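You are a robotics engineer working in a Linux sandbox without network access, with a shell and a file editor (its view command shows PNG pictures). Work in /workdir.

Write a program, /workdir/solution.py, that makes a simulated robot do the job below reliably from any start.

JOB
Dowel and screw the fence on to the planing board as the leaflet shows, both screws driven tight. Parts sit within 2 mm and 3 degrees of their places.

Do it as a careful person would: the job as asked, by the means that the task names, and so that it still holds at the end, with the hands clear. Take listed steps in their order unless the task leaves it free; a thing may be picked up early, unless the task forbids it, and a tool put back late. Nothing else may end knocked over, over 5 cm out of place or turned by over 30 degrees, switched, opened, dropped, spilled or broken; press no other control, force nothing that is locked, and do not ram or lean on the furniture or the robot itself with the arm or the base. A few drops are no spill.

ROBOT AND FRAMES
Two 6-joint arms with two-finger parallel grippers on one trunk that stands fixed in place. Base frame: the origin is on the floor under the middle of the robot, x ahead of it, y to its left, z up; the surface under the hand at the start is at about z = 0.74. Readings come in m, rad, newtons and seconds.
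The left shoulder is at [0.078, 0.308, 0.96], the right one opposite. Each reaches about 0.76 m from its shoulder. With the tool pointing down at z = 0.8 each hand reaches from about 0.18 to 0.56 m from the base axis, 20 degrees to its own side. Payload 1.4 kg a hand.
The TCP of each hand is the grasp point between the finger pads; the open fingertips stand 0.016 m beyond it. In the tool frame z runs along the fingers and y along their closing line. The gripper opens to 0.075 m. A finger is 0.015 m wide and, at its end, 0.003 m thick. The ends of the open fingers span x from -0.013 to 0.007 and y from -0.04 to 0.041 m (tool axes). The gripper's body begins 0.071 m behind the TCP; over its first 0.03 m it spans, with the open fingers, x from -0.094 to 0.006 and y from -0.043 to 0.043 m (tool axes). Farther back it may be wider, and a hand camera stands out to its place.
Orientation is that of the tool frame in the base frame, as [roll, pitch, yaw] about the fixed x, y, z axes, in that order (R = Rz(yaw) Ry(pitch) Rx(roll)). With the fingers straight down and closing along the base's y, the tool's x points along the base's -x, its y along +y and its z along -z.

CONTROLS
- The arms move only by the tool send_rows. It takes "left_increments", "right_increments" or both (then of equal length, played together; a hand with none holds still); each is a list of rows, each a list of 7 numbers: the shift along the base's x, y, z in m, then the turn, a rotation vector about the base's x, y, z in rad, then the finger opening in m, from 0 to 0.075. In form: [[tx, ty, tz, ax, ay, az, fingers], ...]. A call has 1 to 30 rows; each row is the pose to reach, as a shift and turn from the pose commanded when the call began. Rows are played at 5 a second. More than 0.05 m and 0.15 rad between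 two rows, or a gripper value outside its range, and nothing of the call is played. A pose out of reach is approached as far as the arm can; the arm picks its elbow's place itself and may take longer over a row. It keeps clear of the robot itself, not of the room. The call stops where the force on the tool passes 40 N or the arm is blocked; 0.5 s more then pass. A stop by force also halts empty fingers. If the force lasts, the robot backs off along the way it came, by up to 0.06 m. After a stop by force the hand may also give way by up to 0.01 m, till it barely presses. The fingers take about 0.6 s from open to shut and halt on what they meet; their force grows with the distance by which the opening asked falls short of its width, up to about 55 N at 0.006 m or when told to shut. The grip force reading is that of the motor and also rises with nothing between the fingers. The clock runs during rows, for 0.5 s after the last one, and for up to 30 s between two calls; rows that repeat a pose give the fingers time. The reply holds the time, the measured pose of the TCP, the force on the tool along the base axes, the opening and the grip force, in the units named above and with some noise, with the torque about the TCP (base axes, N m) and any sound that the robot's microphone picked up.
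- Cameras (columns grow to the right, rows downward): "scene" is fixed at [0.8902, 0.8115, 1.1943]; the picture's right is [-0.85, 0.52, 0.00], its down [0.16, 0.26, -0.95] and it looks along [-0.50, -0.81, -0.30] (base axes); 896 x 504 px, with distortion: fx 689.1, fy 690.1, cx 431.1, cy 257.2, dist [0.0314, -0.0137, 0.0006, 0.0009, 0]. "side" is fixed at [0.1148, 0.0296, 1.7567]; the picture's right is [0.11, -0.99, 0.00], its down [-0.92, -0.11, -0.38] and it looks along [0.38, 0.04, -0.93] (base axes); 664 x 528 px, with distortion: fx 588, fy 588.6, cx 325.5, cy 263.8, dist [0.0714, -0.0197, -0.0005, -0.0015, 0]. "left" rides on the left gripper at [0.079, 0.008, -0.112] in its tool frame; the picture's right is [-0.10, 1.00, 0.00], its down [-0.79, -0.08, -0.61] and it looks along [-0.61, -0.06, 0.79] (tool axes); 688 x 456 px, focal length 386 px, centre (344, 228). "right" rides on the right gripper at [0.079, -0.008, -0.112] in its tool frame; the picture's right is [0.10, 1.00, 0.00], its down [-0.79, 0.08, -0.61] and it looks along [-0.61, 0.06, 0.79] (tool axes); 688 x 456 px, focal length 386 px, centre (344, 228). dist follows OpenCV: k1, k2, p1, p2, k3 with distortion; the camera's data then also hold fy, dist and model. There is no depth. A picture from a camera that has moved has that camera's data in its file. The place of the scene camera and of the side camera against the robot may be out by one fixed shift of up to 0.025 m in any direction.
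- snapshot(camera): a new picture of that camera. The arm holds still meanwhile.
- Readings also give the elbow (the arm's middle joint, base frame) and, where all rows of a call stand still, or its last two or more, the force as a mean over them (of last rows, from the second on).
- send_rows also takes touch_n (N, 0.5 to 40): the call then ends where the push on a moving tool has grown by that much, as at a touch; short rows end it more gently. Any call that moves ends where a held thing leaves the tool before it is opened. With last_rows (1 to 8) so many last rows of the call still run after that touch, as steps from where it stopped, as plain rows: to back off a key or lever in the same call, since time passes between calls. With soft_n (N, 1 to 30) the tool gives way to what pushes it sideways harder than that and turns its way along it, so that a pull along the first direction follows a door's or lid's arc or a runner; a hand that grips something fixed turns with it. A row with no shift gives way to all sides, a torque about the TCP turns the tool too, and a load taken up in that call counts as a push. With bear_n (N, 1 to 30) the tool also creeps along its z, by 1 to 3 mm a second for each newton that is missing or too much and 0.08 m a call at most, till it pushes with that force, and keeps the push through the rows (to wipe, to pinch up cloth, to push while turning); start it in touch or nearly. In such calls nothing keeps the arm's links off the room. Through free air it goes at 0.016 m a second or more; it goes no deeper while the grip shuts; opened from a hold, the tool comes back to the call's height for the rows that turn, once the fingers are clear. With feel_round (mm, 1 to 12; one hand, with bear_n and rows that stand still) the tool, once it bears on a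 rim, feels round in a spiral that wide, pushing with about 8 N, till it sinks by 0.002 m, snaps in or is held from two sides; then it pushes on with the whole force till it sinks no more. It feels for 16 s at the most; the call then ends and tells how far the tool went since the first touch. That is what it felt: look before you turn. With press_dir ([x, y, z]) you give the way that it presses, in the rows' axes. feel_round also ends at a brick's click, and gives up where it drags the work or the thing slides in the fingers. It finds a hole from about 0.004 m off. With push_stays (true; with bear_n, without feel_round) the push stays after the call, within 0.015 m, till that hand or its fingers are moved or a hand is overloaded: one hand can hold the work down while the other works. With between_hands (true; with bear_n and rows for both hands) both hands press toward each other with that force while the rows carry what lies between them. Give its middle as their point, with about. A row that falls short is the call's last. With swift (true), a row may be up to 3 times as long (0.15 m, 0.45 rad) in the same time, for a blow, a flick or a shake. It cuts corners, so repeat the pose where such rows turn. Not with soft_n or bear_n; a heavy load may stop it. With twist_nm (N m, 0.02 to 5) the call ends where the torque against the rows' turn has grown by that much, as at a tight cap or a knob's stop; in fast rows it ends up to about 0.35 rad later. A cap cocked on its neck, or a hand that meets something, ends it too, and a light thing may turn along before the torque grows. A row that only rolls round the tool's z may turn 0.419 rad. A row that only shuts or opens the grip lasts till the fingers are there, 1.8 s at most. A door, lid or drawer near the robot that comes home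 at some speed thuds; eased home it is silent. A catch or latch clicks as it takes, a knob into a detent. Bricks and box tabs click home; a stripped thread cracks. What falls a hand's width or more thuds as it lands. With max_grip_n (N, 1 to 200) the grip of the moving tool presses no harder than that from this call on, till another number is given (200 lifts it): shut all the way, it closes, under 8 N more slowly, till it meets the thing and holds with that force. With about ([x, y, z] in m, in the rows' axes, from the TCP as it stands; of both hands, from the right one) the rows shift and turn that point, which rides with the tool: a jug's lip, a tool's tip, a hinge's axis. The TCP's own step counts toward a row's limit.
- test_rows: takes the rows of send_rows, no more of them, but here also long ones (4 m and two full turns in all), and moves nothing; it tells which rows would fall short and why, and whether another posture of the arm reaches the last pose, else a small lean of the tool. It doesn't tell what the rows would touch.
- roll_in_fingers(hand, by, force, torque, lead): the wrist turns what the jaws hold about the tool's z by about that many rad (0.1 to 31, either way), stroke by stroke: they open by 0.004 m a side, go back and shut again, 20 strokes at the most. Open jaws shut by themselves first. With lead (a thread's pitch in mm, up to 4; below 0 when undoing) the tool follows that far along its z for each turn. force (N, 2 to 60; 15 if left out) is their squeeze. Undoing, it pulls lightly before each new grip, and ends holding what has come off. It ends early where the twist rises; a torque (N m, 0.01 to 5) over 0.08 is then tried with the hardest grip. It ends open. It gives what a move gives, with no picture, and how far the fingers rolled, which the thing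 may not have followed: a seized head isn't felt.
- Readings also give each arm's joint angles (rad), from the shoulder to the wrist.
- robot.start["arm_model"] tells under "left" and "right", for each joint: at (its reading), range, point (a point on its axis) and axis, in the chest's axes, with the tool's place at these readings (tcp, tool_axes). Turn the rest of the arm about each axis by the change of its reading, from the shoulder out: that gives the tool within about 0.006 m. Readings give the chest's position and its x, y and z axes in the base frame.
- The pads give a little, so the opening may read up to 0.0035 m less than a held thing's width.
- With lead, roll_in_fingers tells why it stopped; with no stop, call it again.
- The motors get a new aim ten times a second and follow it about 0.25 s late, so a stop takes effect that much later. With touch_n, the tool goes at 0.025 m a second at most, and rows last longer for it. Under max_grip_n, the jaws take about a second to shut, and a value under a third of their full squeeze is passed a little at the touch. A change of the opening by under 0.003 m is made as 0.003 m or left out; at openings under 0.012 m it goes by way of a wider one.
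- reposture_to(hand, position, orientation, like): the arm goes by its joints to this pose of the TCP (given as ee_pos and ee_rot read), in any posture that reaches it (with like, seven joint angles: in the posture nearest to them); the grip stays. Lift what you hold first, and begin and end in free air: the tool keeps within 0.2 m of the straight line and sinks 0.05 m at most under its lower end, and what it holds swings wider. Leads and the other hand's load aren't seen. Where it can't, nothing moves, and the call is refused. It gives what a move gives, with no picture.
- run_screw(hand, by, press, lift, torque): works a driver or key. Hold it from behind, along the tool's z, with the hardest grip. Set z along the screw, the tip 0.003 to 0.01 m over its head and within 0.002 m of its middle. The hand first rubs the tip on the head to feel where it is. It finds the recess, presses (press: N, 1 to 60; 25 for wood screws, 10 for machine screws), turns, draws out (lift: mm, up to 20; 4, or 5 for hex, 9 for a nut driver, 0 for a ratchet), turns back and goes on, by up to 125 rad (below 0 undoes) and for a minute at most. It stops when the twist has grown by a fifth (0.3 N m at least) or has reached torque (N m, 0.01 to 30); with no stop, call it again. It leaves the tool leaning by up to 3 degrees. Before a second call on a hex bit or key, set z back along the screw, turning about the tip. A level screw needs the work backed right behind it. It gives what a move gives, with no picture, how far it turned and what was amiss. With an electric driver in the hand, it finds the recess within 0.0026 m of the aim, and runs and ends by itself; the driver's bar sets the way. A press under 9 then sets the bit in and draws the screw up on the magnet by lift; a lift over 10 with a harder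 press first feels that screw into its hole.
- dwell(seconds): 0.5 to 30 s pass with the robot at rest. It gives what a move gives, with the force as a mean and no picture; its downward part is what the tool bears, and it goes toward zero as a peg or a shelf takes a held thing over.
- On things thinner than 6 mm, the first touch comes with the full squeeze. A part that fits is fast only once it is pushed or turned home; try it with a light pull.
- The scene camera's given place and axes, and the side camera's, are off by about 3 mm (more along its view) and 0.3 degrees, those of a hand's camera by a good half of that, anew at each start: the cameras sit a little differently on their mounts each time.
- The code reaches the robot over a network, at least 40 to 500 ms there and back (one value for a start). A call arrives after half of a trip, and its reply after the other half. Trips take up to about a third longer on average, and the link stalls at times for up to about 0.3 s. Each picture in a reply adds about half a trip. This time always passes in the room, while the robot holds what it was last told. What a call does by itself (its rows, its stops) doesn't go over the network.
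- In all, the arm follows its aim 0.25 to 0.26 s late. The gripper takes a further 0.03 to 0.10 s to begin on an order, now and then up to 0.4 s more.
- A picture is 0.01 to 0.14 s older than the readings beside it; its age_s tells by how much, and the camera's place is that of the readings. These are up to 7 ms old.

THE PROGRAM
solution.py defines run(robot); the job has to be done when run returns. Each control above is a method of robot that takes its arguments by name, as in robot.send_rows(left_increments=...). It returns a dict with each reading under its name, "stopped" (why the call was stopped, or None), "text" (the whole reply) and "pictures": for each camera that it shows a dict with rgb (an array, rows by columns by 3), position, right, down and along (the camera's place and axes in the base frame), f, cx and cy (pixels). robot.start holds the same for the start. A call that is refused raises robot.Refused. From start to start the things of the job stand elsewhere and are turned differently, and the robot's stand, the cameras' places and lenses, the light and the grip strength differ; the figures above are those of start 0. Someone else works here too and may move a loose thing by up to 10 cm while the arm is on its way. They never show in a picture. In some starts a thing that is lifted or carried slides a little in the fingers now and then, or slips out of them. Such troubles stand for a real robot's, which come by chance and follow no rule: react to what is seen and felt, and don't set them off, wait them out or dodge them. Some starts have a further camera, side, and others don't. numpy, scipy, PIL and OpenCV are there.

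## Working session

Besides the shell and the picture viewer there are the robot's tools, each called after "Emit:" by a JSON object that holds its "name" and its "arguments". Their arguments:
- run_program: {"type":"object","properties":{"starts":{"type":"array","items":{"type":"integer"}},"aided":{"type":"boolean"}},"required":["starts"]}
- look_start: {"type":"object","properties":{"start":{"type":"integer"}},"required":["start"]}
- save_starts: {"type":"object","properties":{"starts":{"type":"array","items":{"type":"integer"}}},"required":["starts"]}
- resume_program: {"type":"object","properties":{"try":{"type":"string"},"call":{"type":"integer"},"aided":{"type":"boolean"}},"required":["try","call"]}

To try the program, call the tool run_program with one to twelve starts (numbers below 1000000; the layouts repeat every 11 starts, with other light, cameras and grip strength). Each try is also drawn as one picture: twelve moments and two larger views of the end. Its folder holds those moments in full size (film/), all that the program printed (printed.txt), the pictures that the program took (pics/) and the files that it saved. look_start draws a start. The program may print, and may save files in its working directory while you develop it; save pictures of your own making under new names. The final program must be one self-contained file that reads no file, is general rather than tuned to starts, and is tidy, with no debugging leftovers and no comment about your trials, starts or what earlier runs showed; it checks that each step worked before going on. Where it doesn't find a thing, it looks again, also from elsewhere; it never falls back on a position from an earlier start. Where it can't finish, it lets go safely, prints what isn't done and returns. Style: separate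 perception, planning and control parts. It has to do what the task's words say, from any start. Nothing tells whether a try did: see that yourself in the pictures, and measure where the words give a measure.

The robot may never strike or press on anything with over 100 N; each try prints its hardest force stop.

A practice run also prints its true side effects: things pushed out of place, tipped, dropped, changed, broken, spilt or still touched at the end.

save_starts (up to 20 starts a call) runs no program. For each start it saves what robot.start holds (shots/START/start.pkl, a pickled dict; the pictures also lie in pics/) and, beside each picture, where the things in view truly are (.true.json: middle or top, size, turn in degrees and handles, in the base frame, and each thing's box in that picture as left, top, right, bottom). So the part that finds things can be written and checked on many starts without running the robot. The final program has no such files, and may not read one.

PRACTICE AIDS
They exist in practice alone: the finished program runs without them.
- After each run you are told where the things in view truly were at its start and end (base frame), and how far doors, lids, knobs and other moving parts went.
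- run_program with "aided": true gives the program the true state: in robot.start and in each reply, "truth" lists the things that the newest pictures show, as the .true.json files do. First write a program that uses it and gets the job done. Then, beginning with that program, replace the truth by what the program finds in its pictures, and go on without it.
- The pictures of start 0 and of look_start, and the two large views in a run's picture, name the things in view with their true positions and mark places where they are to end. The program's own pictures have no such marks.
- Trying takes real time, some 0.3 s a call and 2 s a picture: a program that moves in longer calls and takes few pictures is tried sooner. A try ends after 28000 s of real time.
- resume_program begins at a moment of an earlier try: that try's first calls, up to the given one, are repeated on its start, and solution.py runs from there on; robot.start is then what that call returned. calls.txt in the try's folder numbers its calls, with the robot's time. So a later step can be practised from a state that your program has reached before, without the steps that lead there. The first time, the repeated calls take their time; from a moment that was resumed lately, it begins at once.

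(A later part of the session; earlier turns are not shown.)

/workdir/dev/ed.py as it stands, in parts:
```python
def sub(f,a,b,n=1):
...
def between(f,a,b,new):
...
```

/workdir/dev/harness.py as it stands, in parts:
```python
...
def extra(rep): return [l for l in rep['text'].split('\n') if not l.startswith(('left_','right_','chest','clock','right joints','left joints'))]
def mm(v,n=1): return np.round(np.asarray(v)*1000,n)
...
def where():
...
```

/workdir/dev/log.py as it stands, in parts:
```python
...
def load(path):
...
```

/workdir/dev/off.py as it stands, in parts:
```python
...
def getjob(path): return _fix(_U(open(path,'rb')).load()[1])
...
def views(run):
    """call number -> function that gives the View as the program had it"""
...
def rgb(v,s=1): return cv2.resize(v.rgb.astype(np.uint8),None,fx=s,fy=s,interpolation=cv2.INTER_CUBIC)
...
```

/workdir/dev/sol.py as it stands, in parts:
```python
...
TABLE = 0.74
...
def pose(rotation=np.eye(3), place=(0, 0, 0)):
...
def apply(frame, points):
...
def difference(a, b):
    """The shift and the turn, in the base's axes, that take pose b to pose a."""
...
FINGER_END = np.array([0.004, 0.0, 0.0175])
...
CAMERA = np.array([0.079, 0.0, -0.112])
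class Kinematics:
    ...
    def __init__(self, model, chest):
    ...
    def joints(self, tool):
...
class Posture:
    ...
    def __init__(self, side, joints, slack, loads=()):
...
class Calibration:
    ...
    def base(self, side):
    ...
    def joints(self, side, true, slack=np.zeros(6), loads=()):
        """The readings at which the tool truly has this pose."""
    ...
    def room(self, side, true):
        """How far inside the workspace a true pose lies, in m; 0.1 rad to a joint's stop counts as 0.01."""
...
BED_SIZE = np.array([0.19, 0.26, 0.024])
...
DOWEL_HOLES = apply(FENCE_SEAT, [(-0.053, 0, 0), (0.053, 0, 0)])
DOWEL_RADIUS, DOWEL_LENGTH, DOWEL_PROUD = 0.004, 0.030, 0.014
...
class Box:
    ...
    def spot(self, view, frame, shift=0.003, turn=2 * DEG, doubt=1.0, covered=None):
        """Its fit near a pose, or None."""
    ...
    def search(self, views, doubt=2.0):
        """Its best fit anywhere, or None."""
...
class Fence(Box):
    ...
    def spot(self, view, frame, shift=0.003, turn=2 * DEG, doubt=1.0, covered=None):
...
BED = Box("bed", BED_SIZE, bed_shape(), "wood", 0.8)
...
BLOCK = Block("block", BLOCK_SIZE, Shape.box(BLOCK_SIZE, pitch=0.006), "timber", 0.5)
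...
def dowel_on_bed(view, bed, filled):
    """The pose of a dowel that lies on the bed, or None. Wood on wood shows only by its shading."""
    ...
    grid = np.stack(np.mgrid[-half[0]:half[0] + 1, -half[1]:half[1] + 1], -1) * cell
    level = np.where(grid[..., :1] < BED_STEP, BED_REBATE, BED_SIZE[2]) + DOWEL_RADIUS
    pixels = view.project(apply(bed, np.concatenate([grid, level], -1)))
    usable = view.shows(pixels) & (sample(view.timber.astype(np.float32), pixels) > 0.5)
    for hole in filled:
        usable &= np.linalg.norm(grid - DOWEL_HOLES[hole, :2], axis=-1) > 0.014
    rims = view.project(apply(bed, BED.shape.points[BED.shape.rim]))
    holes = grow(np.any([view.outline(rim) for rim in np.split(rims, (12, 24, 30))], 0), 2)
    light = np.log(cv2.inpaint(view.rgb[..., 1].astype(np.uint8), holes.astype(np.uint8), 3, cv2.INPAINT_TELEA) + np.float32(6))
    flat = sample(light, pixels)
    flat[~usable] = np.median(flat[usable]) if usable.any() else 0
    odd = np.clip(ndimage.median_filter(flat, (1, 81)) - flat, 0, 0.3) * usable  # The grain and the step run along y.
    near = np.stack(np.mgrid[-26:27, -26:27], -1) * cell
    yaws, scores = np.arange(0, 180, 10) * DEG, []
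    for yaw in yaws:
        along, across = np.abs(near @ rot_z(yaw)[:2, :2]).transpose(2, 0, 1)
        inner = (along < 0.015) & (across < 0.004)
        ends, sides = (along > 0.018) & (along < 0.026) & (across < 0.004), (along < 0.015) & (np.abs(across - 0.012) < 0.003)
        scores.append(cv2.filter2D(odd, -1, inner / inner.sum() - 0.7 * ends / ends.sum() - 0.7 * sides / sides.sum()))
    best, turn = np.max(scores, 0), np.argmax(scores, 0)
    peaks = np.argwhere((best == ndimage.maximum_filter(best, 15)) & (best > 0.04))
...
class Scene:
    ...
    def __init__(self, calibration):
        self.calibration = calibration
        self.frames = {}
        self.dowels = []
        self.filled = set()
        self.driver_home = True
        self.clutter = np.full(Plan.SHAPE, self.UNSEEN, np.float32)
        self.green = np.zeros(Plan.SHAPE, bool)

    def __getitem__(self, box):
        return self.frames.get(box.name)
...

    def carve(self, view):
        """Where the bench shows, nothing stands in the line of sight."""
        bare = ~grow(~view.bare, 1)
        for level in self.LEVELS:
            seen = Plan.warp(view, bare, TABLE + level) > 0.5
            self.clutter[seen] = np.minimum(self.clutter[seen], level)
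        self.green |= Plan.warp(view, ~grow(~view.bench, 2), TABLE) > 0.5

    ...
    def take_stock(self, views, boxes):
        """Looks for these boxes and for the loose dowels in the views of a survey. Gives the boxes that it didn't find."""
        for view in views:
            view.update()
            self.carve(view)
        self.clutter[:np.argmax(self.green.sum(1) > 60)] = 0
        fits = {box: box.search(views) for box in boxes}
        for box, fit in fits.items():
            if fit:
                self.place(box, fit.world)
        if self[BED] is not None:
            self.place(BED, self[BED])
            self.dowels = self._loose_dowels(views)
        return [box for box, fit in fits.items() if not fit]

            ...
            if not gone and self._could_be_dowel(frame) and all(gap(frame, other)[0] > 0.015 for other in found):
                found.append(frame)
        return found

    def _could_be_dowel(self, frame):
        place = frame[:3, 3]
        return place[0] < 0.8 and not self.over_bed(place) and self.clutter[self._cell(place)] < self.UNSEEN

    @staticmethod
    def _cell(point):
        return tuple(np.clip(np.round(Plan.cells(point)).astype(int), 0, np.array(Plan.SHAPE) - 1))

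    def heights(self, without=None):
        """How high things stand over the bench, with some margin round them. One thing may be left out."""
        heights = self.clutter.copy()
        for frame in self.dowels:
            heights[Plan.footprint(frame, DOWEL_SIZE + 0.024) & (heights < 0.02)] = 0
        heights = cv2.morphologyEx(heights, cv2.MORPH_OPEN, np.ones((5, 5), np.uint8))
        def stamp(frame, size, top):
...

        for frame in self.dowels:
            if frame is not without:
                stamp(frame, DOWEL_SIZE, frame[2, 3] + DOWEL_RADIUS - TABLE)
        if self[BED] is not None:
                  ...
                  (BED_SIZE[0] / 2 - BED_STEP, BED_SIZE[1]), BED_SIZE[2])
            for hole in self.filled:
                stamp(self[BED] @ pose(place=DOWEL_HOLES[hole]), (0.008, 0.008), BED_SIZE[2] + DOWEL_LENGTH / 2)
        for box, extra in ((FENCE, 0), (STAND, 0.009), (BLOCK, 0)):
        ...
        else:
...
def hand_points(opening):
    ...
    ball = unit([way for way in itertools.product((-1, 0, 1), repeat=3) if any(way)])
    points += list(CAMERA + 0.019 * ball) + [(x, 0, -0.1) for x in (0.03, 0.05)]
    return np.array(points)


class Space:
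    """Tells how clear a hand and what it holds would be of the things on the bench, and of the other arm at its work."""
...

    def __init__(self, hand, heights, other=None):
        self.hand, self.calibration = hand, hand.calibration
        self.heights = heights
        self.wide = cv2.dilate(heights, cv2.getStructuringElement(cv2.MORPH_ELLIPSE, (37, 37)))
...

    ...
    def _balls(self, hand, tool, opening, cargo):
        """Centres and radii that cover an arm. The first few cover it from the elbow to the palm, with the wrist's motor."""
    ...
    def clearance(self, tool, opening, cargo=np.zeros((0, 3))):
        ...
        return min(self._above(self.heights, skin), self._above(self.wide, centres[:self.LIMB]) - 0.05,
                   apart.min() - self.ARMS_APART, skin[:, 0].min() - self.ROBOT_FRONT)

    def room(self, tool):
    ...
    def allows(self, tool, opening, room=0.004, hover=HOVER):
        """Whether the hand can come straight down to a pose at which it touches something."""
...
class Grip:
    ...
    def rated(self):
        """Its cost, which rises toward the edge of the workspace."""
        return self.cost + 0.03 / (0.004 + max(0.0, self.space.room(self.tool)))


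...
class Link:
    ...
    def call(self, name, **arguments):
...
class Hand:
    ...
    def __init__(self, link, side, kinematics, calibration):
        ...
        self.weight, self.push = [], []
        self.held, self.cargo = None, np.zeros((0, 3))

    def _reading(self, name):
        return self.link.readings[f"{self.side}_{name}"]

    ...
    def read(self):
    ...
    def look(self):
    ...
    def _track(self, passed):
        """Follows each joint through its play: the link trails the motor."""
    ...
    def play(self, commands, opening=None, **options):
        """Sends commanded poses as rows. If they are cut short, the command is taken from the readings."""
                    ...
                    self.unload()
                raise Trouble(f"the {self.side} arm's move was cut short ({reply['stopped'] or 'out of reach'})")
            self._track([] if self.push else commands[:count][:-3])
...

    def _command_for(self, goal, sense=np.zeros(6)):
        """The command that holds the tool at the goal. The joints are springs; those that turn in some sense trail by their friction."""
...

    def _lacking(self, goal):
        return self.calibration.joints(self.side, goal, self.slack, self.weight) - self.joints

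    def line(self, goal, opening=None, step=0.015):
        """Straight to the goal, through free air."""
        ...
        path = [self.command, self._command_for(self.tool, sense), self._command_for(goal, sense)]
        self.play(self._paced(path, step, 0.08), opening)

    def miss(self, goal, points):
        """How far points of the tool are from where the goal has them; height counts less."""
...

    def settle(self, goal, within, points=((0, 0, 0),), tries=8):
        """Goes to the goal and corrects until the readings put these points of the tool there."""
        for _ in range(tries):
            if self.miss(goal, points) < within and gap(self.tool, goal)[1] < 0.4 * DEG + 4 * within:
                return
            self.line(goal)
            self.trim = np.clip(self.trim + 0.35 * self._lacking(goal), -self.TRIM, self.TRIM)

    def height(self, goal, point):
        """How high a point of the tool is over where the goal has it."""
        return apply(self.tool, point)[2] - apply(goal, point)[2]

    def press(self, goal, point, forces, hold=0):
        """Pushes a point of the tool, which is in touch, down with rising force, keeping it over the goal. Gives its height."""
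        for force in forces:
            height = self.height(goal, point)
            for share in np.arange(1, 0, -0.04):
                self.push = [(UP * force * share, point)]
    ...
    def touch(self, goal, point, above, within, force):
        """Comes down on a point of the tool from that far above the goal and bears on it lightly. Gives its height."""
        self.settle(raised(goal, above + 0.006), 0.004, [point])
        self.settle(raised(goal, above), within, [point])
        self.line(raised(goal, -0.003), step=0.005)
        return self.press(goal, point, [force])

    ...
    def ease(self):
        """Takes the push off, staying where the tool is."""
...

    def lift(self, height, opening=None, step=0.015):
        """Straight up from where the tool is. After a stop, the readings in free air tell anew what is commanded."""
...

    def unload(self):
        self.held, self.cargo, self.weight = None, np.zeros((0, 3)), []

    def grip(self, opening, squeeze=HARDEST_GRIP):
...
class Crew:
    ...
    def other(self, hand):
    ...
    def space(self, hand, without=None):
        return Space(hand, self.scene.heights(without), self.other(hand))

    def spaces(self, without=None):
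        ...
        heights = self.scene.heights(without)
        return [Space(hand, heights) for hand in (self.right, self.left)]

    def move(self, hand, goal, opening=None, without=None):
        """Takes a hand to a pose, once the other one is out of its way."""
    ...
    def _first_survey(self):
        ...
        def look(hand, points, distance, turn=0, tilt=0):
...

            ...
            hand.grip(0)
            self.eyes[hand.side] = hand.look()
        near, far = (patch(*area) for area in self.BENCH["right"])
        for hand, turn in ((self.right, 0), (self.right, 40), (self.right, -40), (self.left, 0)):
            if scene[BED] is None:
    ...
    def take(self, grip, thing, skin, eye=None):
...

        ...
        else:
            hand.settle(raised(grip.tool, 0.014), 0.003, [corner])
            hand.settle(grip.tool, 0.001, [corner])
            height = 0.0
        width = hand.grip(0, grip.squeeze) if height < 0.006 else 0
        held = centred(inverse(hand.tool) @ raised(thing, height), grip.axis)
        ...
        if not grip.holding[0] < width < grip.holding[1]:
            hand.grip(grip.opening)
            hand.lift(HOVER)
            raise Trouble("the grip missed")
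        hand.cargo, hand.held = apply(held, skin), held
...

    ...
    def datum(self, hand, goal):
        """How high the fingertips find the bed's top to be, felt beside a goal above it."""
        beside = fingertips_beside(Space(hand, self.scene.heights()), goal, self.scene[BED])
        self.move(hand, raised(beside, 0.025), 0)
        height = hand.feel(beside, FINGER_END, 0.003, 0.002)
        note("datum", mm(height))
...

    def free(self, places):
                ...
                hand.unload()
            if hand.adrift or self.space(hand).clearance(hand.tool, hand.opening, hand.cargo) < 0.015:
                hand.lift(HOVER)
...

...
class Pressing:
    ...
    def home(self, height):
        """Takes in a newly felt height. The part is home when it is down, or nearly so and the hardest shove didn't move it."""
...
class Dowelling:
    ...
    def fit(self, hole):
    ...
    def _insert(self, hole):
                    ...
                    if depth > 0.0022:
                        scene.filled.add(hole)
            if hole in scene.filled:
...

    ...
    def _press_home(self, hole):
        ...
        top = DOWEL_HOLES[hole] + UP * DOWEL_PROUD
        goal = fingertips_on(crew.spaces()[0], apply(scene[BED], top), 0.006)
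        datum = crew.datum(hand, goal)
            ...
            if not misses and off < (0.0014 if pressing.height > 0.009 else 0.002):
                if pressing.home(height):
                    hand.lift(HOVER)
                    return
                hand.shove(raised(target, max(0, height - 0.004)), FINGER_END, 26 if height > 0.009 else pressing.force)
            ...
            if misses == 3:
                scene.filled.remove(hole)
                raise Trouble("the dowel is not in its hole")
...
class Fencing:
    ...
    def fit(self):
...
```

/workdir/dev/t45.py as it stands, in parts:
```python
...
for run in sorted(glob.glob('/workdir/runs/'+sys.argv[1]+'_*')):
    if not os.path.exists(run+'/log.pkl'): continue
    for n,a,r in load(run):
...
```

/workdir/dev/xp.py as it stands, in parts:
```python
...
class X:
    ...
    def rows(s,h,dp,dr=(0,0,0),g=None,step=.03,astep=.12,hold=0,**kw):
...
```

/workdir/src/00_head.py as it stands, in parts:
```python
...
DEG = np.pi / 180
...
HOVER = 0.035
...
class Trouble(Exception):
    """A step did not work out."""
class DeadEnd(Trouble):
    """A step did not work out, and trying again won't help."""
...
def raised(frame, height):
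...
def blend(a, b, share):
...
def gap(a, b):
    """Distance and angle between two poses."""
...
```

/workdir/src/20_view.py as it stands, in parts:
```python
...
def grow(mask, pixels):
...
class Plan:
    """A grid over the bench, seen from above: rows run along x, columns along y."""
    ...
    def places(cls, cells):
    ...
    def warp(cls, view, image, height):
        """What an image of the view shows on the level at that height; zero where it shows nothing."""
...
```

Emit:
{"name": "run_program", "arguments": {"starts": [65], "aided": true}}

```text
start 65: the program ran to its end; ended at 218 s after 128 calls; force stops 0; side effects: none; picture: runs/064_start65/film.png
truly, at the start (base frame, m): rebated birch bed middle [0.461, -0.191, 0.752], turned 79.0 degrees; walnut fence middle [0.579, 0.031, 0.751], turned 169.0 degrees; wooden dowel middle [0.607, -0.219, 0.744], turned -20.0 degrees; wooden dowel middle [0.719, -0.066, 0.744], turned 171.0 degrees; wood screw middle [0.441, 0.018, 0.763], turned 1.0 degrees; wood screw middle [0.471, 0.019, 0.763], turned 1.0 degrees; walnut peg middle [0.405, 0.271, 0.765], turned 90.0 degrees; walnut peg middle [0.405, 0.239, 0.765], turned 90.0 degrees; walnut peg middle [0.405, 0.207, 0.765], turned 90.0 degrees; peg block middle [0.405, 0.223, 0.751], turned -90.0 degrees; walnut peg middle [0.405, 0.175, 0.765], turned 90.0 degrees; electric cross screwdriver middle [0.567, -0.421, 0.899], turned 0.0 degrees; way bar (green end pushed in: it drives in; red: o middle [0.567, -0.426, 0.848], slid to 0.005 (shut -0.005, open 0.005); electric cross screwdriver shaft middle [0.567, -0.42, 0.795], turned to 0.0 degrees (shut 0.0, open 360.0); tenoned rail middle [0.585, 0.247, 0.756],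 turned -91.0 degrees; screw stand middle [0.426, 0.017, 0.756], turned 2.0 degrees
truly, at the end (base frame, m): rebated birch bed middle [0.461, -0.191, 0.752], turned 79.0 degrees; walnut fence middle [0.579, 0.031, 0.751], turned 169.0 degrees; wooden dowel middle [0.607, -0.219, 0.744], turned -20.0 degrees; wooden dowel middle [0.719, -0.066, 0.744], turned 171.0 degrees; wood screw middle [0.441, 0.018, 0.763], turned 1.0 degrees; wood screw middle [0.471, 0.019, 0.763], turned 1.0 degrees; walnut peg middle [0.405, 0.271, 0.765], turned 90.0 degrees; walnut peg middle [0.405, 0.239, 0.765], turned 90.0 degrees; walnut peg middle [0.405, 0.207, 0.765], turned 90.0 degrees; peg block middle [0.405, 0.223, 0.751], turned -90.0 degrees; walnut peg middle [0.405, 0.175, 0.765], turned 90.0 degrees; slotted stile middle [0.525, 0.11, 0.756], turned 1.0 degrees; tenoned rail middle [0.585, 0.178, 0.756], turned -89.0 degrees; planing board leaflet middle [0.865, -0.352, 0.873], turned -97.0 degrees; screw stand middle [0.426, 0.017, 0.756], turned 2.0 degrees; cross screwdriver middle [0.651, -0.42, 0.841], turned 0.0 degrees
truly, parts that move: way bar (green end pushed in: it drives in; red: o slides from -5 (shut) to 5 (open) mm: 5 at the start, 5 to 5 on the way, 5 at the end; electric cross screwdriver shaft turns from 0 (shut) to 360 (open) degrees: 0 at the start, 0 to 0 on the way, 0 at the end
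```

```bash
cd /workdir && cat runs/064_start65/notes.txt | cut -c1-220
```

```text
6 known mean read-command [-0.6  0.3 -0.8] [ 0.03 -0.01  0.02] swing [ 0.   3.1 -2.2]
6 18.9
7 19.9
8 shifted reposture 20.9 [] [0.3 0.4 0.5] [-0.1  -0.23  0.09]
12 after mean read-command [-0.8  0.4 -0.8] [-0.02  0.1   0.01] swing [-1.   3.2 -3. ]
13 36.5
14 shifted reposture 37.5 [] [-0.9  0.  -0.2] [-0.19  0.1  -0.04]
18 after mean read-command [-0.4  0.  -0.8] [ 0.01  0.12 -0.01] swing [-0.6  4.2 -3.4]
20 elbow 0.45 [734.2 -58.1 935.9] 
23 1 [-4. -1.  0.] dq [-3.4  6.8 -3.4] radial [-1.7 -1.7 -1.7] z [-18.  -22.8 -22.7]
26 1 [ 4.  1. -0.] dq [ 3.4 -6.8  3.4] radial [3.1 0.4 1.1] z [20.7  9.4 13.6]
29 1 [-0. -0. -4.] dq [-0.5  2.  -1.4] radial [-1.4 -0.7 -0.7] z [-10.6  -8.9  -9. ]
32 1 [0. 0. 4.] dq [ 0.5 -2.   1.4] radial [-0.1 -0.3 -0.3] z [1.9 0.6 0.7]
35 3 [-4. -1.  0.] dq [-3.4  6.8 -3.4] radial [-0.3  1.8  1.8] z [-4.8  4.1  3.9]
38 3 [ 4.  1. -0.] dq [ 3.4 -6.8  3.4] radial [-0.6 -0.8 -0.7] z [-0.6 -1.1 -0.9]
41 3 [-0. -0. -4.] dq [-0.5  2.  -1.4] radial [-0.1 -0.1 -0.1] z [2.5 2.  1.9]
44 3 [0. 0. 4.] dq [ 0.5 -2.   1.4] radial [0.4 0.4 0.4] z [1.2 0.9 1. ]
47 6 [-4. -1.  0.] dq [-3.4  6.8 -3.4] radial [2.3 0.9 0.9] z [ 3.9 -0.8 -0.9]
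50 6 [ 4.  1. -0.] dq [ 3.4 -6.8  3.4] radial [-0.2  0.5  0.5] z [2.4 6.6 6.8]
53 6 [-0. -0. -4.] dq [-0.5  2.  -1.4] radial [0.3 0.2 0.2] z [-1.6 -1.7 -1.7]
56 6 [0. 0. 4.] dq [ 0.5 -2.   1.4] radial [0.3 0.3 0.3] z [-2.4 -2.5 -2.5]
59 10 [-4. -1.  0.] dq [-3.4  6.8 -3.4] radial [-0.7 -0.7 -0.8] z [-6.6 -6.7 -6.7]
62 10 [ 4.  1. -0.] dq [ 3.4 -6.8  3.4] radial [-0.2 -0.1 -0.1] z [3.8 4.  4. ]
65 10 [-0. -0. -4.] dq [-0.5  2.  -1.4] radial [0.2 0.1 0.1] z [-5.2 -5.3 -5.3]
68 10 [0. 0. 4.] dq [ 0.5 -2.   1.4] radial [0.5 0.5 0.5] z [-1.2 -0.9 -0.9]
69 stretched reposture 121.5 [] [ 0.  -0.1 -0.2] [-0.09  0.07  0.  ]
73 after mean read-command [ 0.3 -0.8 -4.2] [-0.05  0.4  -0.11] swing [-2.6  4.2 -4.4]
75 elbow 0.7 [707.  -65.6 928.6] 
78 1 [-4. -1.  0.] dq [-1.9  3.6 -1.7] radial [-1.7 -1.8 -1.7] z [-10. -11. -11.]
81 1 [ 4.  1. -0.] dq [ 1.9 -3.6  1.7] radial [0.1 0.1 0.1] z [6.  6.2 6.2]
84 1 [-0. -0. -4.] dq [-0.1  1.  -1. ] radial [0.1 0.1 0.1] z [4.2 4.4 4.4]
87 1 [0. 0. 4.] dq [ 0.1 -1.   1. ] radial [-0.2 -0.2 -0.2] z [4.2 4.3 4.3]
90 3 [-4. -1.  0.] dq [-1.9  3.6 -1.7] radial [-1.4 -1.4 -1.4] z [-10.  -10.1 -10.1]
93 3 [ 4.  1. -0.] dq [ 1.9 -3.6  1.7] radial [0.6 0.6 0.6] z [8.9 9.  8.9]
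96 3 [-0. -0. -4.] dq [-0.1  1.  -1. ] radial [1.4 1.4 1.3] z [6.1 6.1 6.1]
99 3 [0. 0. 4.] dq [ 0.1 -1.   1. ] radial [-0.9 -0.7 -0.7] z [-3.3 -2.6 -2.5]
102 6 [-4. -1.  0.] dq [-1.9  3.6 -1.7] radial [-0.3 -0.3 -0.3] z [-6.3 -6.3 -6.3]
105 6 [ 4.  1. -0.] dq [ 1.9 -3.6  1.7] radial [0.4 0.4 0.4] z [4.1 4.3 4.3]
108 6 [-0. -0. -4.] dq [-0.1  1.  -1. ] radial [-0.1 -0.1 -0.1] z [3.8 3.8 3.7]
111 6 [0. 0. 4.] dq [ 0.1 -1.   1. ] radial [-0.2  0.   0. ] z [1.4 2.4 2.4]
114 10 [-4. -1.  0.] dq [-1.9  3.6 -1.7] radial [-0.1 -0.1 -0.1] z [-7.5 -7.6 -7.6]
117 10 [ 4.  1. -0.] dq [ 1.9 -3.6  1.7] radial [0.2 0.3 0.3] z [3.1 3.5 3.5]
120 10 [-0. -0. -4.] dq [-0.1  1.  -1. ] radial [0.1 0.1 0.1] z [2.9 2.8 2.8]
123 10 [0. 0. 4.] dq [ 0.1 -1.   1. ] radial [0.5 0.5 0.5] z [2.6 2.7 2.7]
124 stretched reposture 203.4 [] [ 0.5 -0.3  0.4] [ 0.01 -0.08 -0.1 ]
128 after mean read-command [-0.4 -0.   1.3] [ 0.08 -0.02  0.03] swing [-2.9  5.1 -7.4]
```

```bash
cd /workdir && cat > dev/t46.py <<'E'
exec(open('/workdir/dev/off.py').read())
for run in sorted(glob.glob('/workdir/runs/063_*'))+['/workdir/runs/056_start50']:
    V=views(run); job=getjob(run+'/findingtheparts.pkl'); crew=job.crew; out=[]
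    for n in sorted(V)[:8]:
        v=V[n]()
        if v.side!='right': continue
        g=Plan.warp(v,~grow(~v.bench,2),TABLE)>.5; c=g.sum(0)>20
        out.append(int(mm(Plan.places((0,np.argmax(c)))[1],0)))
    sp=crew.space(crew.right); lows=[]
    for n,a,r in load(run):
        if 'right_increments' in a:
            T=crew.calibration.base('right')@pose(Rotation.from_euler('xyz',r['right_ee_rot']).as_matrix(),r['right_ee_pos'])
            c,rad=sp._balls(crew.right,T,r['right_grip_width'],np.zeros((0,3))); k=np.argmin(c[:,1]-rad)
            lows.append((int(mm(c[k,1]-rad[k],0)),r['n'],int(k),any('leant' in l for l in extra(r))))
    print(run[-11:],'block y',mm(crew.scene[BLOCK][1,3],0),'edges',out,sorted(lows)[:4],[l for l in lows if l[3]],lows[0])
E
python3 dev/t46.py; sed -n 1,130p src/20_view.py
```

```text
063_start58 block y -366.0 edges [-600, -600, -600, -410, -112, -367, -322] [(-455, 254, 7, False), (-454, 585, 7, False), (-449, 18, 7, False), (-444, 8, 7, False)] [] (-333, 3, 0, False)
063_start59 block y -368.0 edges [-600, -600, -600, -442, -197, -600, -348] [(-459, 562, 7, False), (-459, 565, 7, False), (-458, 558, 7, False), (-458, 559, 7, False)] [] (-327, 3, 0, False)
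063_start60 block y -373.0 edges [-595, -600, -600, -430, -178, -600, -330] [(-557, 67, 7, False), (-480, 69, 7, False), (-480, 78, 7, False), (-479, 79, 7, False)] [] (-332, 3, 0, False)
063_start61 block y -233.0 edges [-472, -472, -475, -472, -377] [(-520, 27, 7, True), (-513, 10, 7, True), (-488, 3, 7, False), (-477, 17, 7, False)] [(-513, 10, 7, True), (-520, 27, 7, True), (-221, 29, 0, True)] (-488, 3, 7, False)
063_start62 block y -321.0 edges [-555, -572, -572, -520, -40, -282, -252] [(-452, 18, 9, False), (-450, 273, 9, False), (-450, 287, 9, False), (-449, 315, 9, False)] [] (-295, 3, 0, False)
063_start63 block y -319.0 edges [-580, -585, -572, -525, -308, -285, -248] [(-456, 18, 9, False), (-454, 127, 9, False), (-454, 606, 9, False), (-453, 258, 9, False)] [] (-314, 3, 0, False)
063_start64 block y -273.0 edges [-505, -528, -528, -518, -310, -238, -165] [(-453, 228, 9, False), (-451, 20, 9, False), (-450, 632, 9, False), (-442, 8, 9, False)] [] (-297, 3, 0, False)
063_start65 block y -430.0 edges [-600, -600, -600, -562, -205, -402, -340] [(-480, 312, 7, False), (-453, 17, 7, False), (-446, 7, 7, False), (-443, 151, 9, False)] [] (-342, 3, 0, False)
063_start66 block y -365.0 edges [-600, -600, -600, -330, -185, -600, -350] [(-457, 633, 7, False), (-452, 264, 7, False), (-450, 18, 7, False), (-442, 8, 7, False)] [] (-330, 3, 0, False)
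063_start67 block y -367.0 edges [-600, -600, -600, -390, -165, -332, -332] [(-453, 604, 9, False), (-451, 18, 9, False), (-445, 8, 7, False), (-443, 388, 9, False)] [] (-326, 3, 0, False)
063_start68 block y -315.0 edges [-555, -560, -570, -525, -55, -302, -238] [(-453, 180, 7, False), (-453, 340, 7, False), (-452, 320, 7, False), (-452, 350, 7, False)] [] (-322, 3, 0, False)
056_start50 block y -223.0 edges [-452, -475, -472, -472, -375] [(-520, 27, 7, True), (-514, 10, 7, True), (-475, 17, 7, False), (-458, 11, 9, False)] [(-514, 10, 7, True), (-520, 27, 7, True), (-224, 29, 0, True)] (-284, 3, 0, False)

# =============================================================================
# Perception: pictures, and fitting the edges of known shapes to them
# =============================================================================

def sample(image, pixels):
    """Bilinear lookup at an array of (column, row) pairs."""
    pixels = np.asarray(pixels, np.float32)
    flat = pixels.reshape(-1, 2)
    padded = np.zeros((-(-len(flat) // 1024) * 1024 or 1024, 2), np.float32)
    padded[:len(flat)] = flat
    found = cv2.remap(image, padded.reshape(-1, 1024, 2), None, cv2.INTER_LINEAR, borderMode=cv2.BORDER_REPLICATE)
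    return found.reshape((-1,) + image.shape[2:])[:len(flat)].reshape(pixels.shape[:-1] + image.shape[2:])


def grow(mask, pixels):
    disc = cv2.getStructuringElement(cv2.MORPH_ELLIPSE, (2 * pixels + 1, 2 * pixels + 1))
    return cv2.dilate(mask.astype(np.uint8), disc) > 0


class View:
    """A hand camera's picture, with its colours told apart and the camera's calibrated pose."""

    def __init__(self, picture, read, posture, opening, calibration):
        self.side, self.posture, self.opening, self.calibration = posture.side, posture, opening, calibration
        self.rgb = picture["rgb"].astype(np.float32)
        self.linear = (self.rgb / 255) ** 2.2
        self.focal = picture["f"]
        self.centre = np.array([picture["cx"], picture["cy"]]) - 0.5
        self.size = np.array(self.rgb.shape[1::-1])
        u, _, v = np.linalg.svd(np.c_[picture["right"], picture["down"], picture["along"]])
        self.given_mount = inverse(read) @ pose(u @ v, picture["position"])
        self.update()
        self.gripper = self._gripper_mask()
        self.hidden = grow(self.gripper, 5)
        self._classify()

    def update(self):
        """Takes over the latest calibration."""
        self.tool = self.calibration.true(self.posture)
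        self.mount = self.calibration.mount(self.side, self.given_mount)
        self.camera = self.tool @ self.mount

    def pixels(self, in_camera):
        return self.focal * in_camera[..., :2] / np.maximum(in_camera[..., 2:], 1e-3) + self.centre

    def project(self, points):
        return self.pixels(apply(inverse(self.camera), points))

    def project_held(self, in_tool):
        return self.pixels(apply(inverse(self.mount), in_tool))

    def rays(self, pixels):
        flat = (np.asarray(pixels, float) - self.centre) / self.focal
        return unit(np.concatenate([flat, np.ones_like(flat[..., :1])], -1)) @ self.camera[:3, :3].T

    def on_level(self, pixels, height):
        """The points at that height which the pixels show."""
        rays = self.rays(pixels)
        return self.camera[:3, 3] + rays * ((height - self.camera[2, 3]) / np.minimum(rays[..., 2:], -1e-3))

    def shows(self, pixels, border=3):
        inside = np.all((pixels >= border) & (pixels <= self.size - 1 - border), -1)
        return inside & (sample(self.hidden.astype(np.float32), pixels) < 0.5)

    def outline(self, pixels):
        """Mask of the convex hull of some pixels."""
        mask = np.zeros(self.rgb.shape[:2], np.uint8)
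        corners = np.round(np.clip(np.reshape(pixels, (-1, 2)), -4000, 4000)).astype(np.int32)
        cv2.fillConvexPoly(mask, cv2.convexHull(corners), 1)
        return mask > 0

    def _gripper_mask(self):
        mask = self.outline(self.project_held(list(itertools.product((-0.094, FINGER_NEAR), (-0.046, 0.046), (-0.09, PALM)))))
        for sign in (-1, 1):
            for slab in zip(FINGER, FINGER[1:]):
                corners = [(x, sign * (self.opening / 2 + y), z)
                           for z, thick, far in slab for x in (far, FINGER_NEAR) for y in (0, thick)]
                mask |= self.outline(self.project_held(corners))
        return mask

    def _classify(self):
        """Colours as log ratios against the bench's green, which takes out the camera's cast."""
        smooth = cv2.GaussianBlur(self.rgb, (0, 0), 0.9) + 4
        red, blue = np.log(smooth[..., 0] / smooth[..., 1]), np.log(smooth[..., 2] / smooth[..., 1])
        palm = self.project_held(np.mgrid[0.006:0.007:1, -0.03:0.03:30j, -0.08:-0.072:6j].reshape(3, -1).T)
        guess = (np.array([np.median(sample(red, palm)) - 0.17, np.median(sample(blue, palm)) - 0.23]),
                 3 * np.median(sample(smooth[..., 1].copy(), palm)))
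        green, level = self.calibration.bench_colours.get(self.side, guess)
        for _ in range(5):
            near = (np.hypot(red - green[0], blue - green[1]) < 0.08) & ~self.hidden
            if near.sum() > 1500:
                green = np.array([red[near].mean(), blue[near].mean()])
                level = np.median(smooth[..., 1][near])
        if near.sum() > 40000 and self.tool[2, 2] < -0.95:
            self.calibration.bench_colours.setdefault(self.side, (green, level))
        self.red, self.blue = red - green[0], blue - green[1]
        self.light = np.log(smooth[..., 1] / level)
        self.blue[(smooth[..., 1] > 252) & (smooth[..., 2] < 235)] = 0.05
        bleached = (smooth[..., 0] > np.maximum(212, smooth[..., 1] - 1)) & (self.light > 0.35) & (self.blue < 0.17)
        self.red[bleached] = np.maximum(self.red[bleached], 0.2)  # Birch loses its red in bright light.
        seen = ~self.gripper
        self.bench = seen & (np.abs(self.red) < 0.11) & (self.blue < 0.16) & (self.blue > -0.3)
        self.floor = seen & (self.blue > 0.4) & (self.red < 0.1)
        self.bare = self.bench | self.floor
        self.walnut = seen & (self.red + 0.85 * self.blue > 0.355) & (self.red > 0.19) & (self.blue < 0.31)
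        self.walnut &= (self.red > 0.27) | (self.light > -0.35)  # Its sheen is greyish, but not dark.
        self.timber = self.walnut | (seen & (self.red > 0.16) & (self.blue < 0.2))
        self.wood = self.timber & ~self.walnut
        self.steel = seen & (self.blue > 0.09) & (self.red > 0.05) & (self.red - self.blue < 0.16) & (self.light > -0.55)
        self.green = seen & (self.red < -0.3) & (self.blue < 0.1)


class Shape:
    """Points along the sharp edges of a solid. Each has the normal of the face it bounds and a way out of that face."""

    def __init__(self):
        self.points, self.normals, self.outward = (np.zeros((0, 3)) for _ in range(3))
        self.rim = np.zeros(0, bool)
        self.sharp = True

    def _add(self, points, normal, outward, rim):
        self.points = np.r_[self.points, points]
        self.normals = np.r_[self.normals, np.broadcast_to(normal, points.shape)]
        self.outward = np.r_[self.outward, np.broadcast_to(outward, points.shape)]
        self.rim = np.r_[self.rim, np.full(len(points), rim)]

    def edge(self, a, b, normal, outward, pitch=0.005):
        count = max(3, int(norm(np.subtract(b, a)) / pitch))
        share = (np.arange(count)[:, None] + 0.5) / count
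```

```bash
cd /workdir && cat > dev/t47.py <<'E'
exec(open('/workdir/dev/off.py').read())
import collections,re
C=collections.Counter(); W={}
for pat in sys.argv[1:]:
  for run in sorted(glob.glob('/workdir/runs/'+pat+'_*')):
    if not os.path.exists(run+'/log.pkl'): continue
    for n,a,r in load(run)[1:]:
        for l in extra(r):
            if l.startswith(('stops so far','truth','true','snap','picture','- ')): continue
            k=re.sub(r'-?\d+\.?\d*','#',l)[:150]; C[k]+=1; W.setdefault(k,[]).append(run[-7:]+':'+str(r['n']))
for k,c in C.most_common(22): print(c,k,W[k][:4] if c<12 else '')
E
python3 dev/t47.py 063; sed -n 1,160p src/00_head.py | grep -n "^def \|^class \|^import\|^from\|^[A-Z_]* =" | cut -c1-150; sed -n 1,22p src/00_head.py; grep -n "def dowel_shading" -A16 src/22_things.py
```

```text
798 taken 
42 stopped in row # (right hand): the force on the tool passed its limit at # N (the readings are from after the stop); the commanded pose is now the mea 
16 heard: click 
6 stopped in row # (right hand): the arm was blocked (hand on something outside); the commanded pose is now the measured one ['start58:238', 'start59:215', 'start61:237', 'start61:436']
3 the right forearm leant on something, up to # N ['start61:10', 'start61:27', 'start61:29']
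3 right hand out of reach, approached as far as the arm can: row # (row #: joint # at its end (# is at the shoulder); short by # m and # rad) ['start65:308', 'start65:309', 'start65:310']
1 stopped in row # (left hand): the force on the tool passed its limit at # N (the readings are from after the stop); the commanded pose is now the meas ['start59:281']
1 stopped in row # (right hand): the arm was blocked; the commanded pose is now the measured one ['start61:10']
1 stopped in row # (left hand): the held thing left the tool; the commanded pose is now the measured one ['start61:347']
6:import collections
7:import functools
8:import itertools
10:import cv2
11:import numpy as np
12:from scipy import ndimage
13:from scipy.optimize import least_squares
14:from scipy.spatial.transform import Rotation
16:DEG = np.pi / 180
17:UP = np.array([0.0, 0.0, 1.0])
18:TABLE = 0.74
19:HOVER = 0.035
20:HARDEST_GRIP = 200
23:class Trouble(Exception):
27:class DeadEnd(Trouble):
35:def rot_x(a):
40:def rot_y(a):
45:def rot_z(a):
50:def rot_exp(vector):
54:def rot_log(matrix):
58:def pose(rotation=np.eye(3), place=(0, 0, 0)):
65:def flat_pose(x, y, yaw, z=TABLE):
69:def inverse(frame):
73:def apply(frame, points):
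77:def twist_exp(twist):
81:def twist_log(frame):
85:def shifted(frame, shift):
89:def raised(frame, height):
93:def difference(a, b):
98:def moved(frame, change):
102:def blend(a, b, share):
107:def gap(a, b):
112:def yaw_of(frame):
116:def wrap(angle, period=2 * np.pi):
120:def norm(vector):
124:def unit(vectors):
129:def turn_between(a, b):
135:def turn_about(point, rotation):
140:def adjoint(frame):
147:def spread(shift, turn):
152:def patch(near, far, right, left, height=TABLE, count=4):
157:def aim(yaw, tilt=0.0, side=0.0):
"""Dowel and screw the fence on to the planing board.

The file has five parts: geometry, the arm's model, perception, planning and
control. The steps of the job follow at the end.
"""
import collections
import functools
import itertools

import cv2
import numpy as np
from scipy import ndimage
from scipy.optimize import least_squares
from scipy.spatial.transform import Rotation

DEG = np.pi / 180
UP = np.array([0.0, 0.0, 1.0])
TABLE = 0.74
HOVER = 0.035
HARDEST_GRIP = 200


253:def dowel_shading(grid, toward):
254-    """How a dowel and its contact shadow darken the points of a grid on the level of its axis, seen from that way."""
255-    x, y = np.moveaxis(grid, -1, 0) / DOWEL_RADIUS
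256-    level = toward[1] ** 2 + toward[2] ** 2
257-    half_chord = np.sqrt(np.maximum(level - (y * toward[2]) ** 2, 0))
258-    enters, leaves = ((sign * half_chord - y * toward[1]) / level for sign in (-1, 1))
259-    rear, front = ((np.copysign(3.6, toward[0]) * sign - x) / (toward[0] or 1e-9) for sign in (-1, 1))
260-    from_contact = np.hypot(np.maximum(np.abs(x - toward[0] / toward[2]) - 2.75, 0), y - toward[1] / toward[2])
261-    body = np.where(leaves < front, 0.38 * leaves * toward[2] - 0.57, -0.44)
262-    return np.where(np.minimum(leaves, front) > np.maximum(enters, rear), body, -0.97 / (1 + from_contact ** 2))
263-
264-
265-def match_dowel(view, light, frame):
266-    """The pose near a given one at which a dowel's shading matches the log brightness best, and how well it does."""
267-    def detail(image):
268-        image = image.astype(np.float32)
269-        return cv2.GaussianBlur(image, (0, 0), 1) - cv2.GaussianBlur(image, (0, 0), 7)
```

```bash
cd /workdir && cp -r src src_063 && cat > dev/x.py <<'E'
exec(open('/workdir/dev/ed.py').read())
# ---- hand
sub(40,'''        self.held, self.cargo = None, np.zeros((0, 3))

    def _reading''','''        self.held, self.cargo = None, np.zeros((0, 3))
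        self.missed = []

    def _reading''')
between(40,'''    @staticmethod
    def _paced(''','''    def _lacking(''','''    def _anchor(self):
        """After a stop it is not known what is commanded. This commands the pose that the arm has."""
        rotation = Rotation.from_matrix(self.read[:3, :3]).as_euler("xyz")
        self.command, self.adrift = self.read, False
        self.link.call("reposture_to", hand=self.side, position=self.command[:3, 3].tolist(), orientation=rotation.tolist(),
                       like=list(self._reading("joint angles")))
        self._track([])

    def _paced(self, path, step, turn, braking=2):
        """Rows along a path, easing in, and easing out over so many rows. An outstretched arm dips if its elbow hurries."""
        elbows = np.array([self.arm.joints(tool)[2] for tool in path])
        bends = np.abs(np.diff(elbows)) / np.interp(np.minimum(elbows[1:], elbows[:-1]), (0.6, 1.0, 1.4), (1.2, 3, 12)) / DEG
        cost = [max(d / step, a / turn, 0 if self.push else bend) + 1e-9 for (d, a), bend in zip(map(gap, path, path[1:]), bends)]
        cost = np.r_[0, np.cumsum(cost)]
        count = int(np.ceil(cost[-1] + min(1 + braking / 2, cost[-1] * braking / 2)))
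        speed = np.minimum(1, np.minimum((np.arange(count) + 0.7) / 2, (np.arange(count)[::-1] + 0.3) / braking))
        marks = np.interp(np.cumsum(speed) / speed.sum() * cost[-1], cost, np.arange(len(path)))
        pieces = np.minimum(marks.astype(int), len(path) - 2)
        return [blend(path[k], path[k + 1], mark - k) for k, mark in zip(pieces, marks)]

    def follow(self, goals, opening=None):
        """Runs through a dense path of true poses."""
        if self.adrift:
            self._anchor()
        self.trim = np.zeros(6)
        braking = 7 if self.arm.joints(goals[-1])[2] < 1.0 else 4
        self.play(self._paced([self.command] + [self._command_for(goal) for goal in goals], 0.035, 0.125, braking), opening)

''')
between(40,'''    def settle(''','''    def height(''','''    def settle(self, goal, within, points=((0, 0, 0),), tries=8):
        """Goes to the goal and corrects until the readings put these points of the tool there.

        Tells whether the way was free: a tool that stays too high rests on something.
        """
        held_up = 0
        for _ in range(tries):
            if self.miss(goal, points) < within and gap(self.tool, goal)[1] < 0.4 * DEG + 4 * within:
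                break
            self.line(goal)
            self.trim = np.clip(self.trim + 0.35 * self._lacking(goal), -self.TRIM, self.TRIM)
            held_up = held_up + 1 if self.height(goal, points[0]) > 0.005 else 0
            if held_up == 3:
                return False
        return True

''')
sub(40,'''        self.settle(raised(goal, above + 0.006), 0.004, [point])
        self.settle(raised(goal, above), within, [point])
''','''        if not (self.settle(raised(goal, above + 0.006), 0.004, [point]) and self.settle(raised(goal, above), within, [point])):
            return self.height(goal, point)
''')
between(40,'''    def lift(''','''    def unload(''','''    def lift(self, height):
        """Straight up from where the tool is, as far as the arm's reach allows."""
        self.ease()
        goals = [raised(self.tool, level) for level in np.linspace(height + 0.018 * self.adrift, min(height, 0.012), 8)]
        with contextlib.suppress(OutOfReach):
            self.line(next((goal for goal in goals if self.calibration.room(self.side, goal) > 0), goals[-1]))
        if self.adrift:
            self._anchor()

''')
sub(40,'''                raise Trouble(f"the {self.side} arm's move was cut short ({reply['stopped'] or 'out of reach'})")''',
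'''                if not reply["stopped"]:
                    raise OutOfReach(f"a pose is out of the {self.side} arm's reach")
                raise Trouble(f"the {self.side} arm's move was cut short ({reply['stopped']})")''')
sub(40,'''    def line(self, goal, opening=None, step=0.015):''','''    def line(self, goal, step=0.015):''')
sub(40,'''        self.play(self._paced(path, step, 0.08), opening)''','''        self.play(self._paced(path, step, 0.08))''')
sub('00','import collections\n','import collections\nimport contextlib\n')
sub('00','class DeadEnd(Trouble):','class OutOfReach(Trouble):\n    """An arm came only as near to a pose as it could."""\n\n\nclass DeadEnd(Trouble):')
# ---- plan
sub(30,'''    points += list(CAMERA + 0.019 * ball) + [(x, 0, -0.1) for x in (0.03, 0.05)]''',
'''    points += list(CAMERA + 0.019 * ball + np.sign(ball) * (0, 0.008, 0)) + [(x, 0, -0.1) for x in (0.03, 0.05)]''')
sub(30,'''    def __init__(self, hand, heights, other=None):
        self.hand, self.calibration = hand, hand.calibration
        self.heights = heights''','''    def __init__(self, hand, heights, wall, other=None):
        self.hand, self.calibration = hand, hand.calibration
        self.heights, self.wall = heights, wall''')
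sub(30,'''apart.min() - self.ARMS_APART, skin[:, 0].min() - self.ROBOT_FRONT)''','''apart.min() - self.ARMS_APART, skin[:, 0].min() - self.ROBOT_FRONT, np.min(centres[:, 1] - radii) - self.wall)''')
sub(30,'''        """Its cost, which rises toward the edge of the workspace."""
        return self.cost + 0.03 / (0.004 + max(0.0, self.space.room(self.tool)))''','''        """Its cost, which rises toward the edge of the workspace, and where a grip like it has missed."""
        missed = sum(np.all(np.less(gap(self.tool, tool), (0.01, 6 * DEG))) for tool in self.hand.missed)
        return self.cost + 0.03 / (0.004 + max(0.0, self.space.room(self.tool))) + 1.5 * missed''')
# ---- scene
sub(24,'''        self.filled = set()
''','''        self.filled = {}  # For each hole with a dowel: how far that may stand out.
''')
sub(24,'''        self.green = np.zeros(Plan.SHAPE, bool)
''','''        self.green = np.zeros(Plan.SHAPE, bool)
        self.wall = 0.0
''')
sub(24,'''            for hole in self.filled:
                stamp(self[BED] @ pose(place=DOWEL_HOLES[hole]), (0.008, 0.008), BED_SIZE[2] + DOWEL_LENGTH / 2)''','''            for hole, proud in self.filled.items():
                stamp(self[BED] @ pose(place=DOWEL_HOLES[hole]), (0.008, 0.008), BED_SIZE[2] + proud)''')
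sub(24,'''    def carve(self, view):''','''    def find_wall(self, view):
        """A wall runs along the bench's right end, so the arms go only as far that way as there is bench to be seen."""
        columns = np.flatnonzero(np.sum(Plan.warp(view, ~grow(~view.bench, 2), TABLE) > 0.5, 0) > 20)
        if len(columns):
            self.wall = min(self.wall, Plan.places((0, columns[0]))[1] - 0.02)

    def carve(self, view):''')
sub(24,'''            self.carve(view)
''','''            self.carve(view)
            self.find_wall(view)
''')
sub(24,"self.wall = 0.0","self.wall = -0.48")
# ---- crew
sub(45,"Space(hand, self.scene.heights(without), self.other(hand))","Space(hand, self.scene.heights(without), self.scene.wall, self.other(hand))")
sub(45,"[Space(hand, heights) for","[Space(hand, heights, self.scene.wall) for")
sub(45,"Space(hand, self.scene.heights()), goal","Space(hand, self.scene.heights(), self.scene.wall), goal")
sub(45,'''            self.eyes[hand.side] = hand.look()
''','''            self.eyes[hand.side] = hand.look()
        scene.find_wall(self.eyes["right"])
''')
sub(45,'''            hand.settle(raised(grip.tool, 0.014), 0.003, [corner])
            hand.settle(grip.tool, 0.001, [corner])
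            height = 0.0
''','''            free = hand.settle(raised(grip.tool, 0.014), 0.003, [corner]) and hand.settle(grip.tool, 0.001, [corner])
            height = 0.0 if free else HOVER
''')
sub(45,'''            hand.grip(grip.opening)
            hand.lift(HOVER)
''','''            hand.missed.append(grip.tool)
            hand.grip(grip.opening)
            hand.lift(HOVER)
''')
sub(45,'''        self.move(hand, raised(beside, 0.025), 0)
''','''        self.move(hand, raised(beside, 0.045), 0)
        hand.settle(raised(beside, 0.03), 0.003, [FINGER_END])
''')
sub(45,'''            if hand.adrift or self.space(hand).clearance(hand.tool, hand.opening, hand.cargo) < 0.015:''',
'''            if self.space(hand).clearance(hand.tool, hand.opening, hand.cargo) < 0.015:''')
# ---- job
sub(50,"scene.filled.add(hole)","scene.filled[hole] = DOWEL_LENGTH")
sub(50,"scene.filled.remove(hole)","del scene.filled[hole]")
sub(50,'''                if pressing.home(height):
''','''                if pressing.home(height):
                    scene.filled[hole] = DOWEL_PROUD
''')
E
python3 dev/x.py; grep -n "lift(.*,\|line(.*opening" src/*.py | head; cat dev/ed.py; sed -n 22,34p src/00_head.py
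```

```text
src/40_hand.py:225:    def lift(self, height):
src/45_crew.py:217:        hand.lift(goal[2, 3] - beside[2, 3] + 0.02)
src/50_job.py:168:            hand.lift(max(0.012, 0.016 - height))
def sub(f,a,b,n=1):
    f='/workdir/src/'+[x for x in __import__('os').listdir('/workdir/src') if x.startswith(str(f))][0] if isinstance(f,int) or len(f)<3 else f
    s=open(f).read(); assert s.count(a)>=1,(f,a); assert n==0 or s.count(a)==1,('many',f,a); open(f,'w').write(s.replace(a,b))
def between(f,a,b,new):
    f='/workdir/src/'+[x for x in __import__('os').listdir('/workdir/src') if x.startswith(str(f))][0]
    s=open(f).read(); i=s.index(a); j=s.index(b,i+1) if b else len(s); open(f,'w').write(s[:i]+new+s[j:])


class Trouble(Exception):
    """A step did not work out."""


class OutOfReach(Trouble):
    """An arm came only as near to a pose as it could."""


class DeadEnd(Trouble):
    """A step did not work out, and trying again won't help."""
```

```bash
cd /workdir && cat > dev/x.py <<'E'
exec(open('/workdir/dev/ed.py').read())
between(40,'''    def _anchor(self):''','''    def _paced(''','''    def _anchor(self):
        """After a stop it is not known what is commanded. This commands the pose that the arm has."""
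        command = self._command_for(self.tool)
        with contextlib.suppress(Trouble):
            self.link.call("reposture_to", hand=self.side, position=command[:3, 3].tolist(), like=list(self._reading("joint angles")),
                           orientation=Rotation.from_matrix(command[:3, :3]).as_euler("xyz").tolist())
            self.command, self.adrift = command, False
            self._track([])
        note("anchor", self.adrift, mm(difference(self.read, command)[:3]))

''')
sub(45,"            if self.space(hand).clearance(hand.tool, hand.opening, hand.cargo) < 0.015:","            if hand.adrift or self.space(hand).clearance(hand.tool, hand.opening, hand.cargo) < 0.015:")
sub(45,"hand.lift(goal[2, 3] - beside[2, 3] + 0.02)","hand.lift(goal[2, 3] - beside[2, 3] + 0.026)")
sub(50,"apply(scene[BED], top), 0.006)","apply(scene[BED], top), DOWEL_LENGTH - DOWEL_PROUD + 0.005)")
sub(22,'''    light = np.log(cv2.inpaint(view.rgb[..., 1].astype(np.uint8), holes.astype(np.uint8), 3, cv2.INPAINT_TELEA) + np.float32(6))
''','''    light = np.log(cv2.inpaint(view.rgb[..., 1].astype(np.uint8), holes.astype(np.uint8), 3, cv2.INPAINT_TELEA) + np.float32(6))
    wood = ~grow(~(view.timber | holes), 2)
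    around = cv2.GaussianBlur(light * wood, (0, 0), 14) / (cv2.GaussianBlur(wood.astype(np.float32), (0, 0), 14) + 1e-6)
    light = np.where(wood, light, around)
''')
E
python3 dev/x.py; cat > dev/t48.py <<'E'
exec(open('/workdir/dev/off.py').read())
import re
out=[]
def note(*a): out.append(a)
for run in sorted(glob.glob('/workdir/runs/063_*')):
    V=views(run); ns=[(int(l.split()[0]),l.split()[2]) for l in open(run+'/notes.txt',errors='ignore') if ' match ' in l]
    bed=getjob(run+'/findingtheparts.pkl').crew.scene[BED]; res=[]
    for n,old in ns:
        v=V[n](); fit=BED.spot(v,bed) or BED.search([v]); out.clear(); d=dowel_on_bed(v,fit.world,[0] if n>ns[0][0] else [])
        res.append(f"{n}:{old}->{out[-1][2]}")
    print(run[-7:],*res)
E
python3 dev/t48.py
```

```text
start58 58:0.87->[0.87, 0.41] 172:0.84->[0.84, 0.4]
start59 50:0.84->[0.84, 0.57] 145:0.8->[0.8]
start60 56:0.81->[0.81, 0.23] 161:0.85->[0.85, 0.24, 0.23]
start61 68:0.8->[0.8, 0.48] 187:0.85->[0.85, 0.29, 0.16]
start62 52:0.83->[0.83, 0.5, 0.43] 183:0.79->[0.79, 0.55, 0.66] 284:0.58->[0.74, 0.55, 0.39] 286:0.55->[0.73, 0.56, 0.37] 298:0.57->[0.77, 0.54, 0.38] 300:0.57->[0.76, 0.55, 0.37] 312:0.54->[0.72, 0.57, 0.37] 314:0.58->[0.76, 0.54, 0.39] 326:0.58->[0.77, 0.57, 0.55] 328:0.57->[0.75, 0.55, 0.54]
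start63 50:0.82->[0.82, 0.63, 0.56] 151:0.88->[0.88, 0.64, 0.59]
start64 52:0.86->[0.86] 156:0.82->[0.82, 0.23]
start65 55:0.91->[0.91, 0.25, 0.56] 209:0.9->[0.9, 0.24, 0.3] 243:0.79->[0.79] 277:0.77->[0.77]
start66 51:0.89->[0.89, 0.14] 175:0.86->[0.86]
start67 54:0.9->[0.9] 165:0.89->[0.89, 0.22]
start68 58:0.73->[0.73, 0.63, 0.66] 211:0.82->[0.82, 0.64, 0.58]
```

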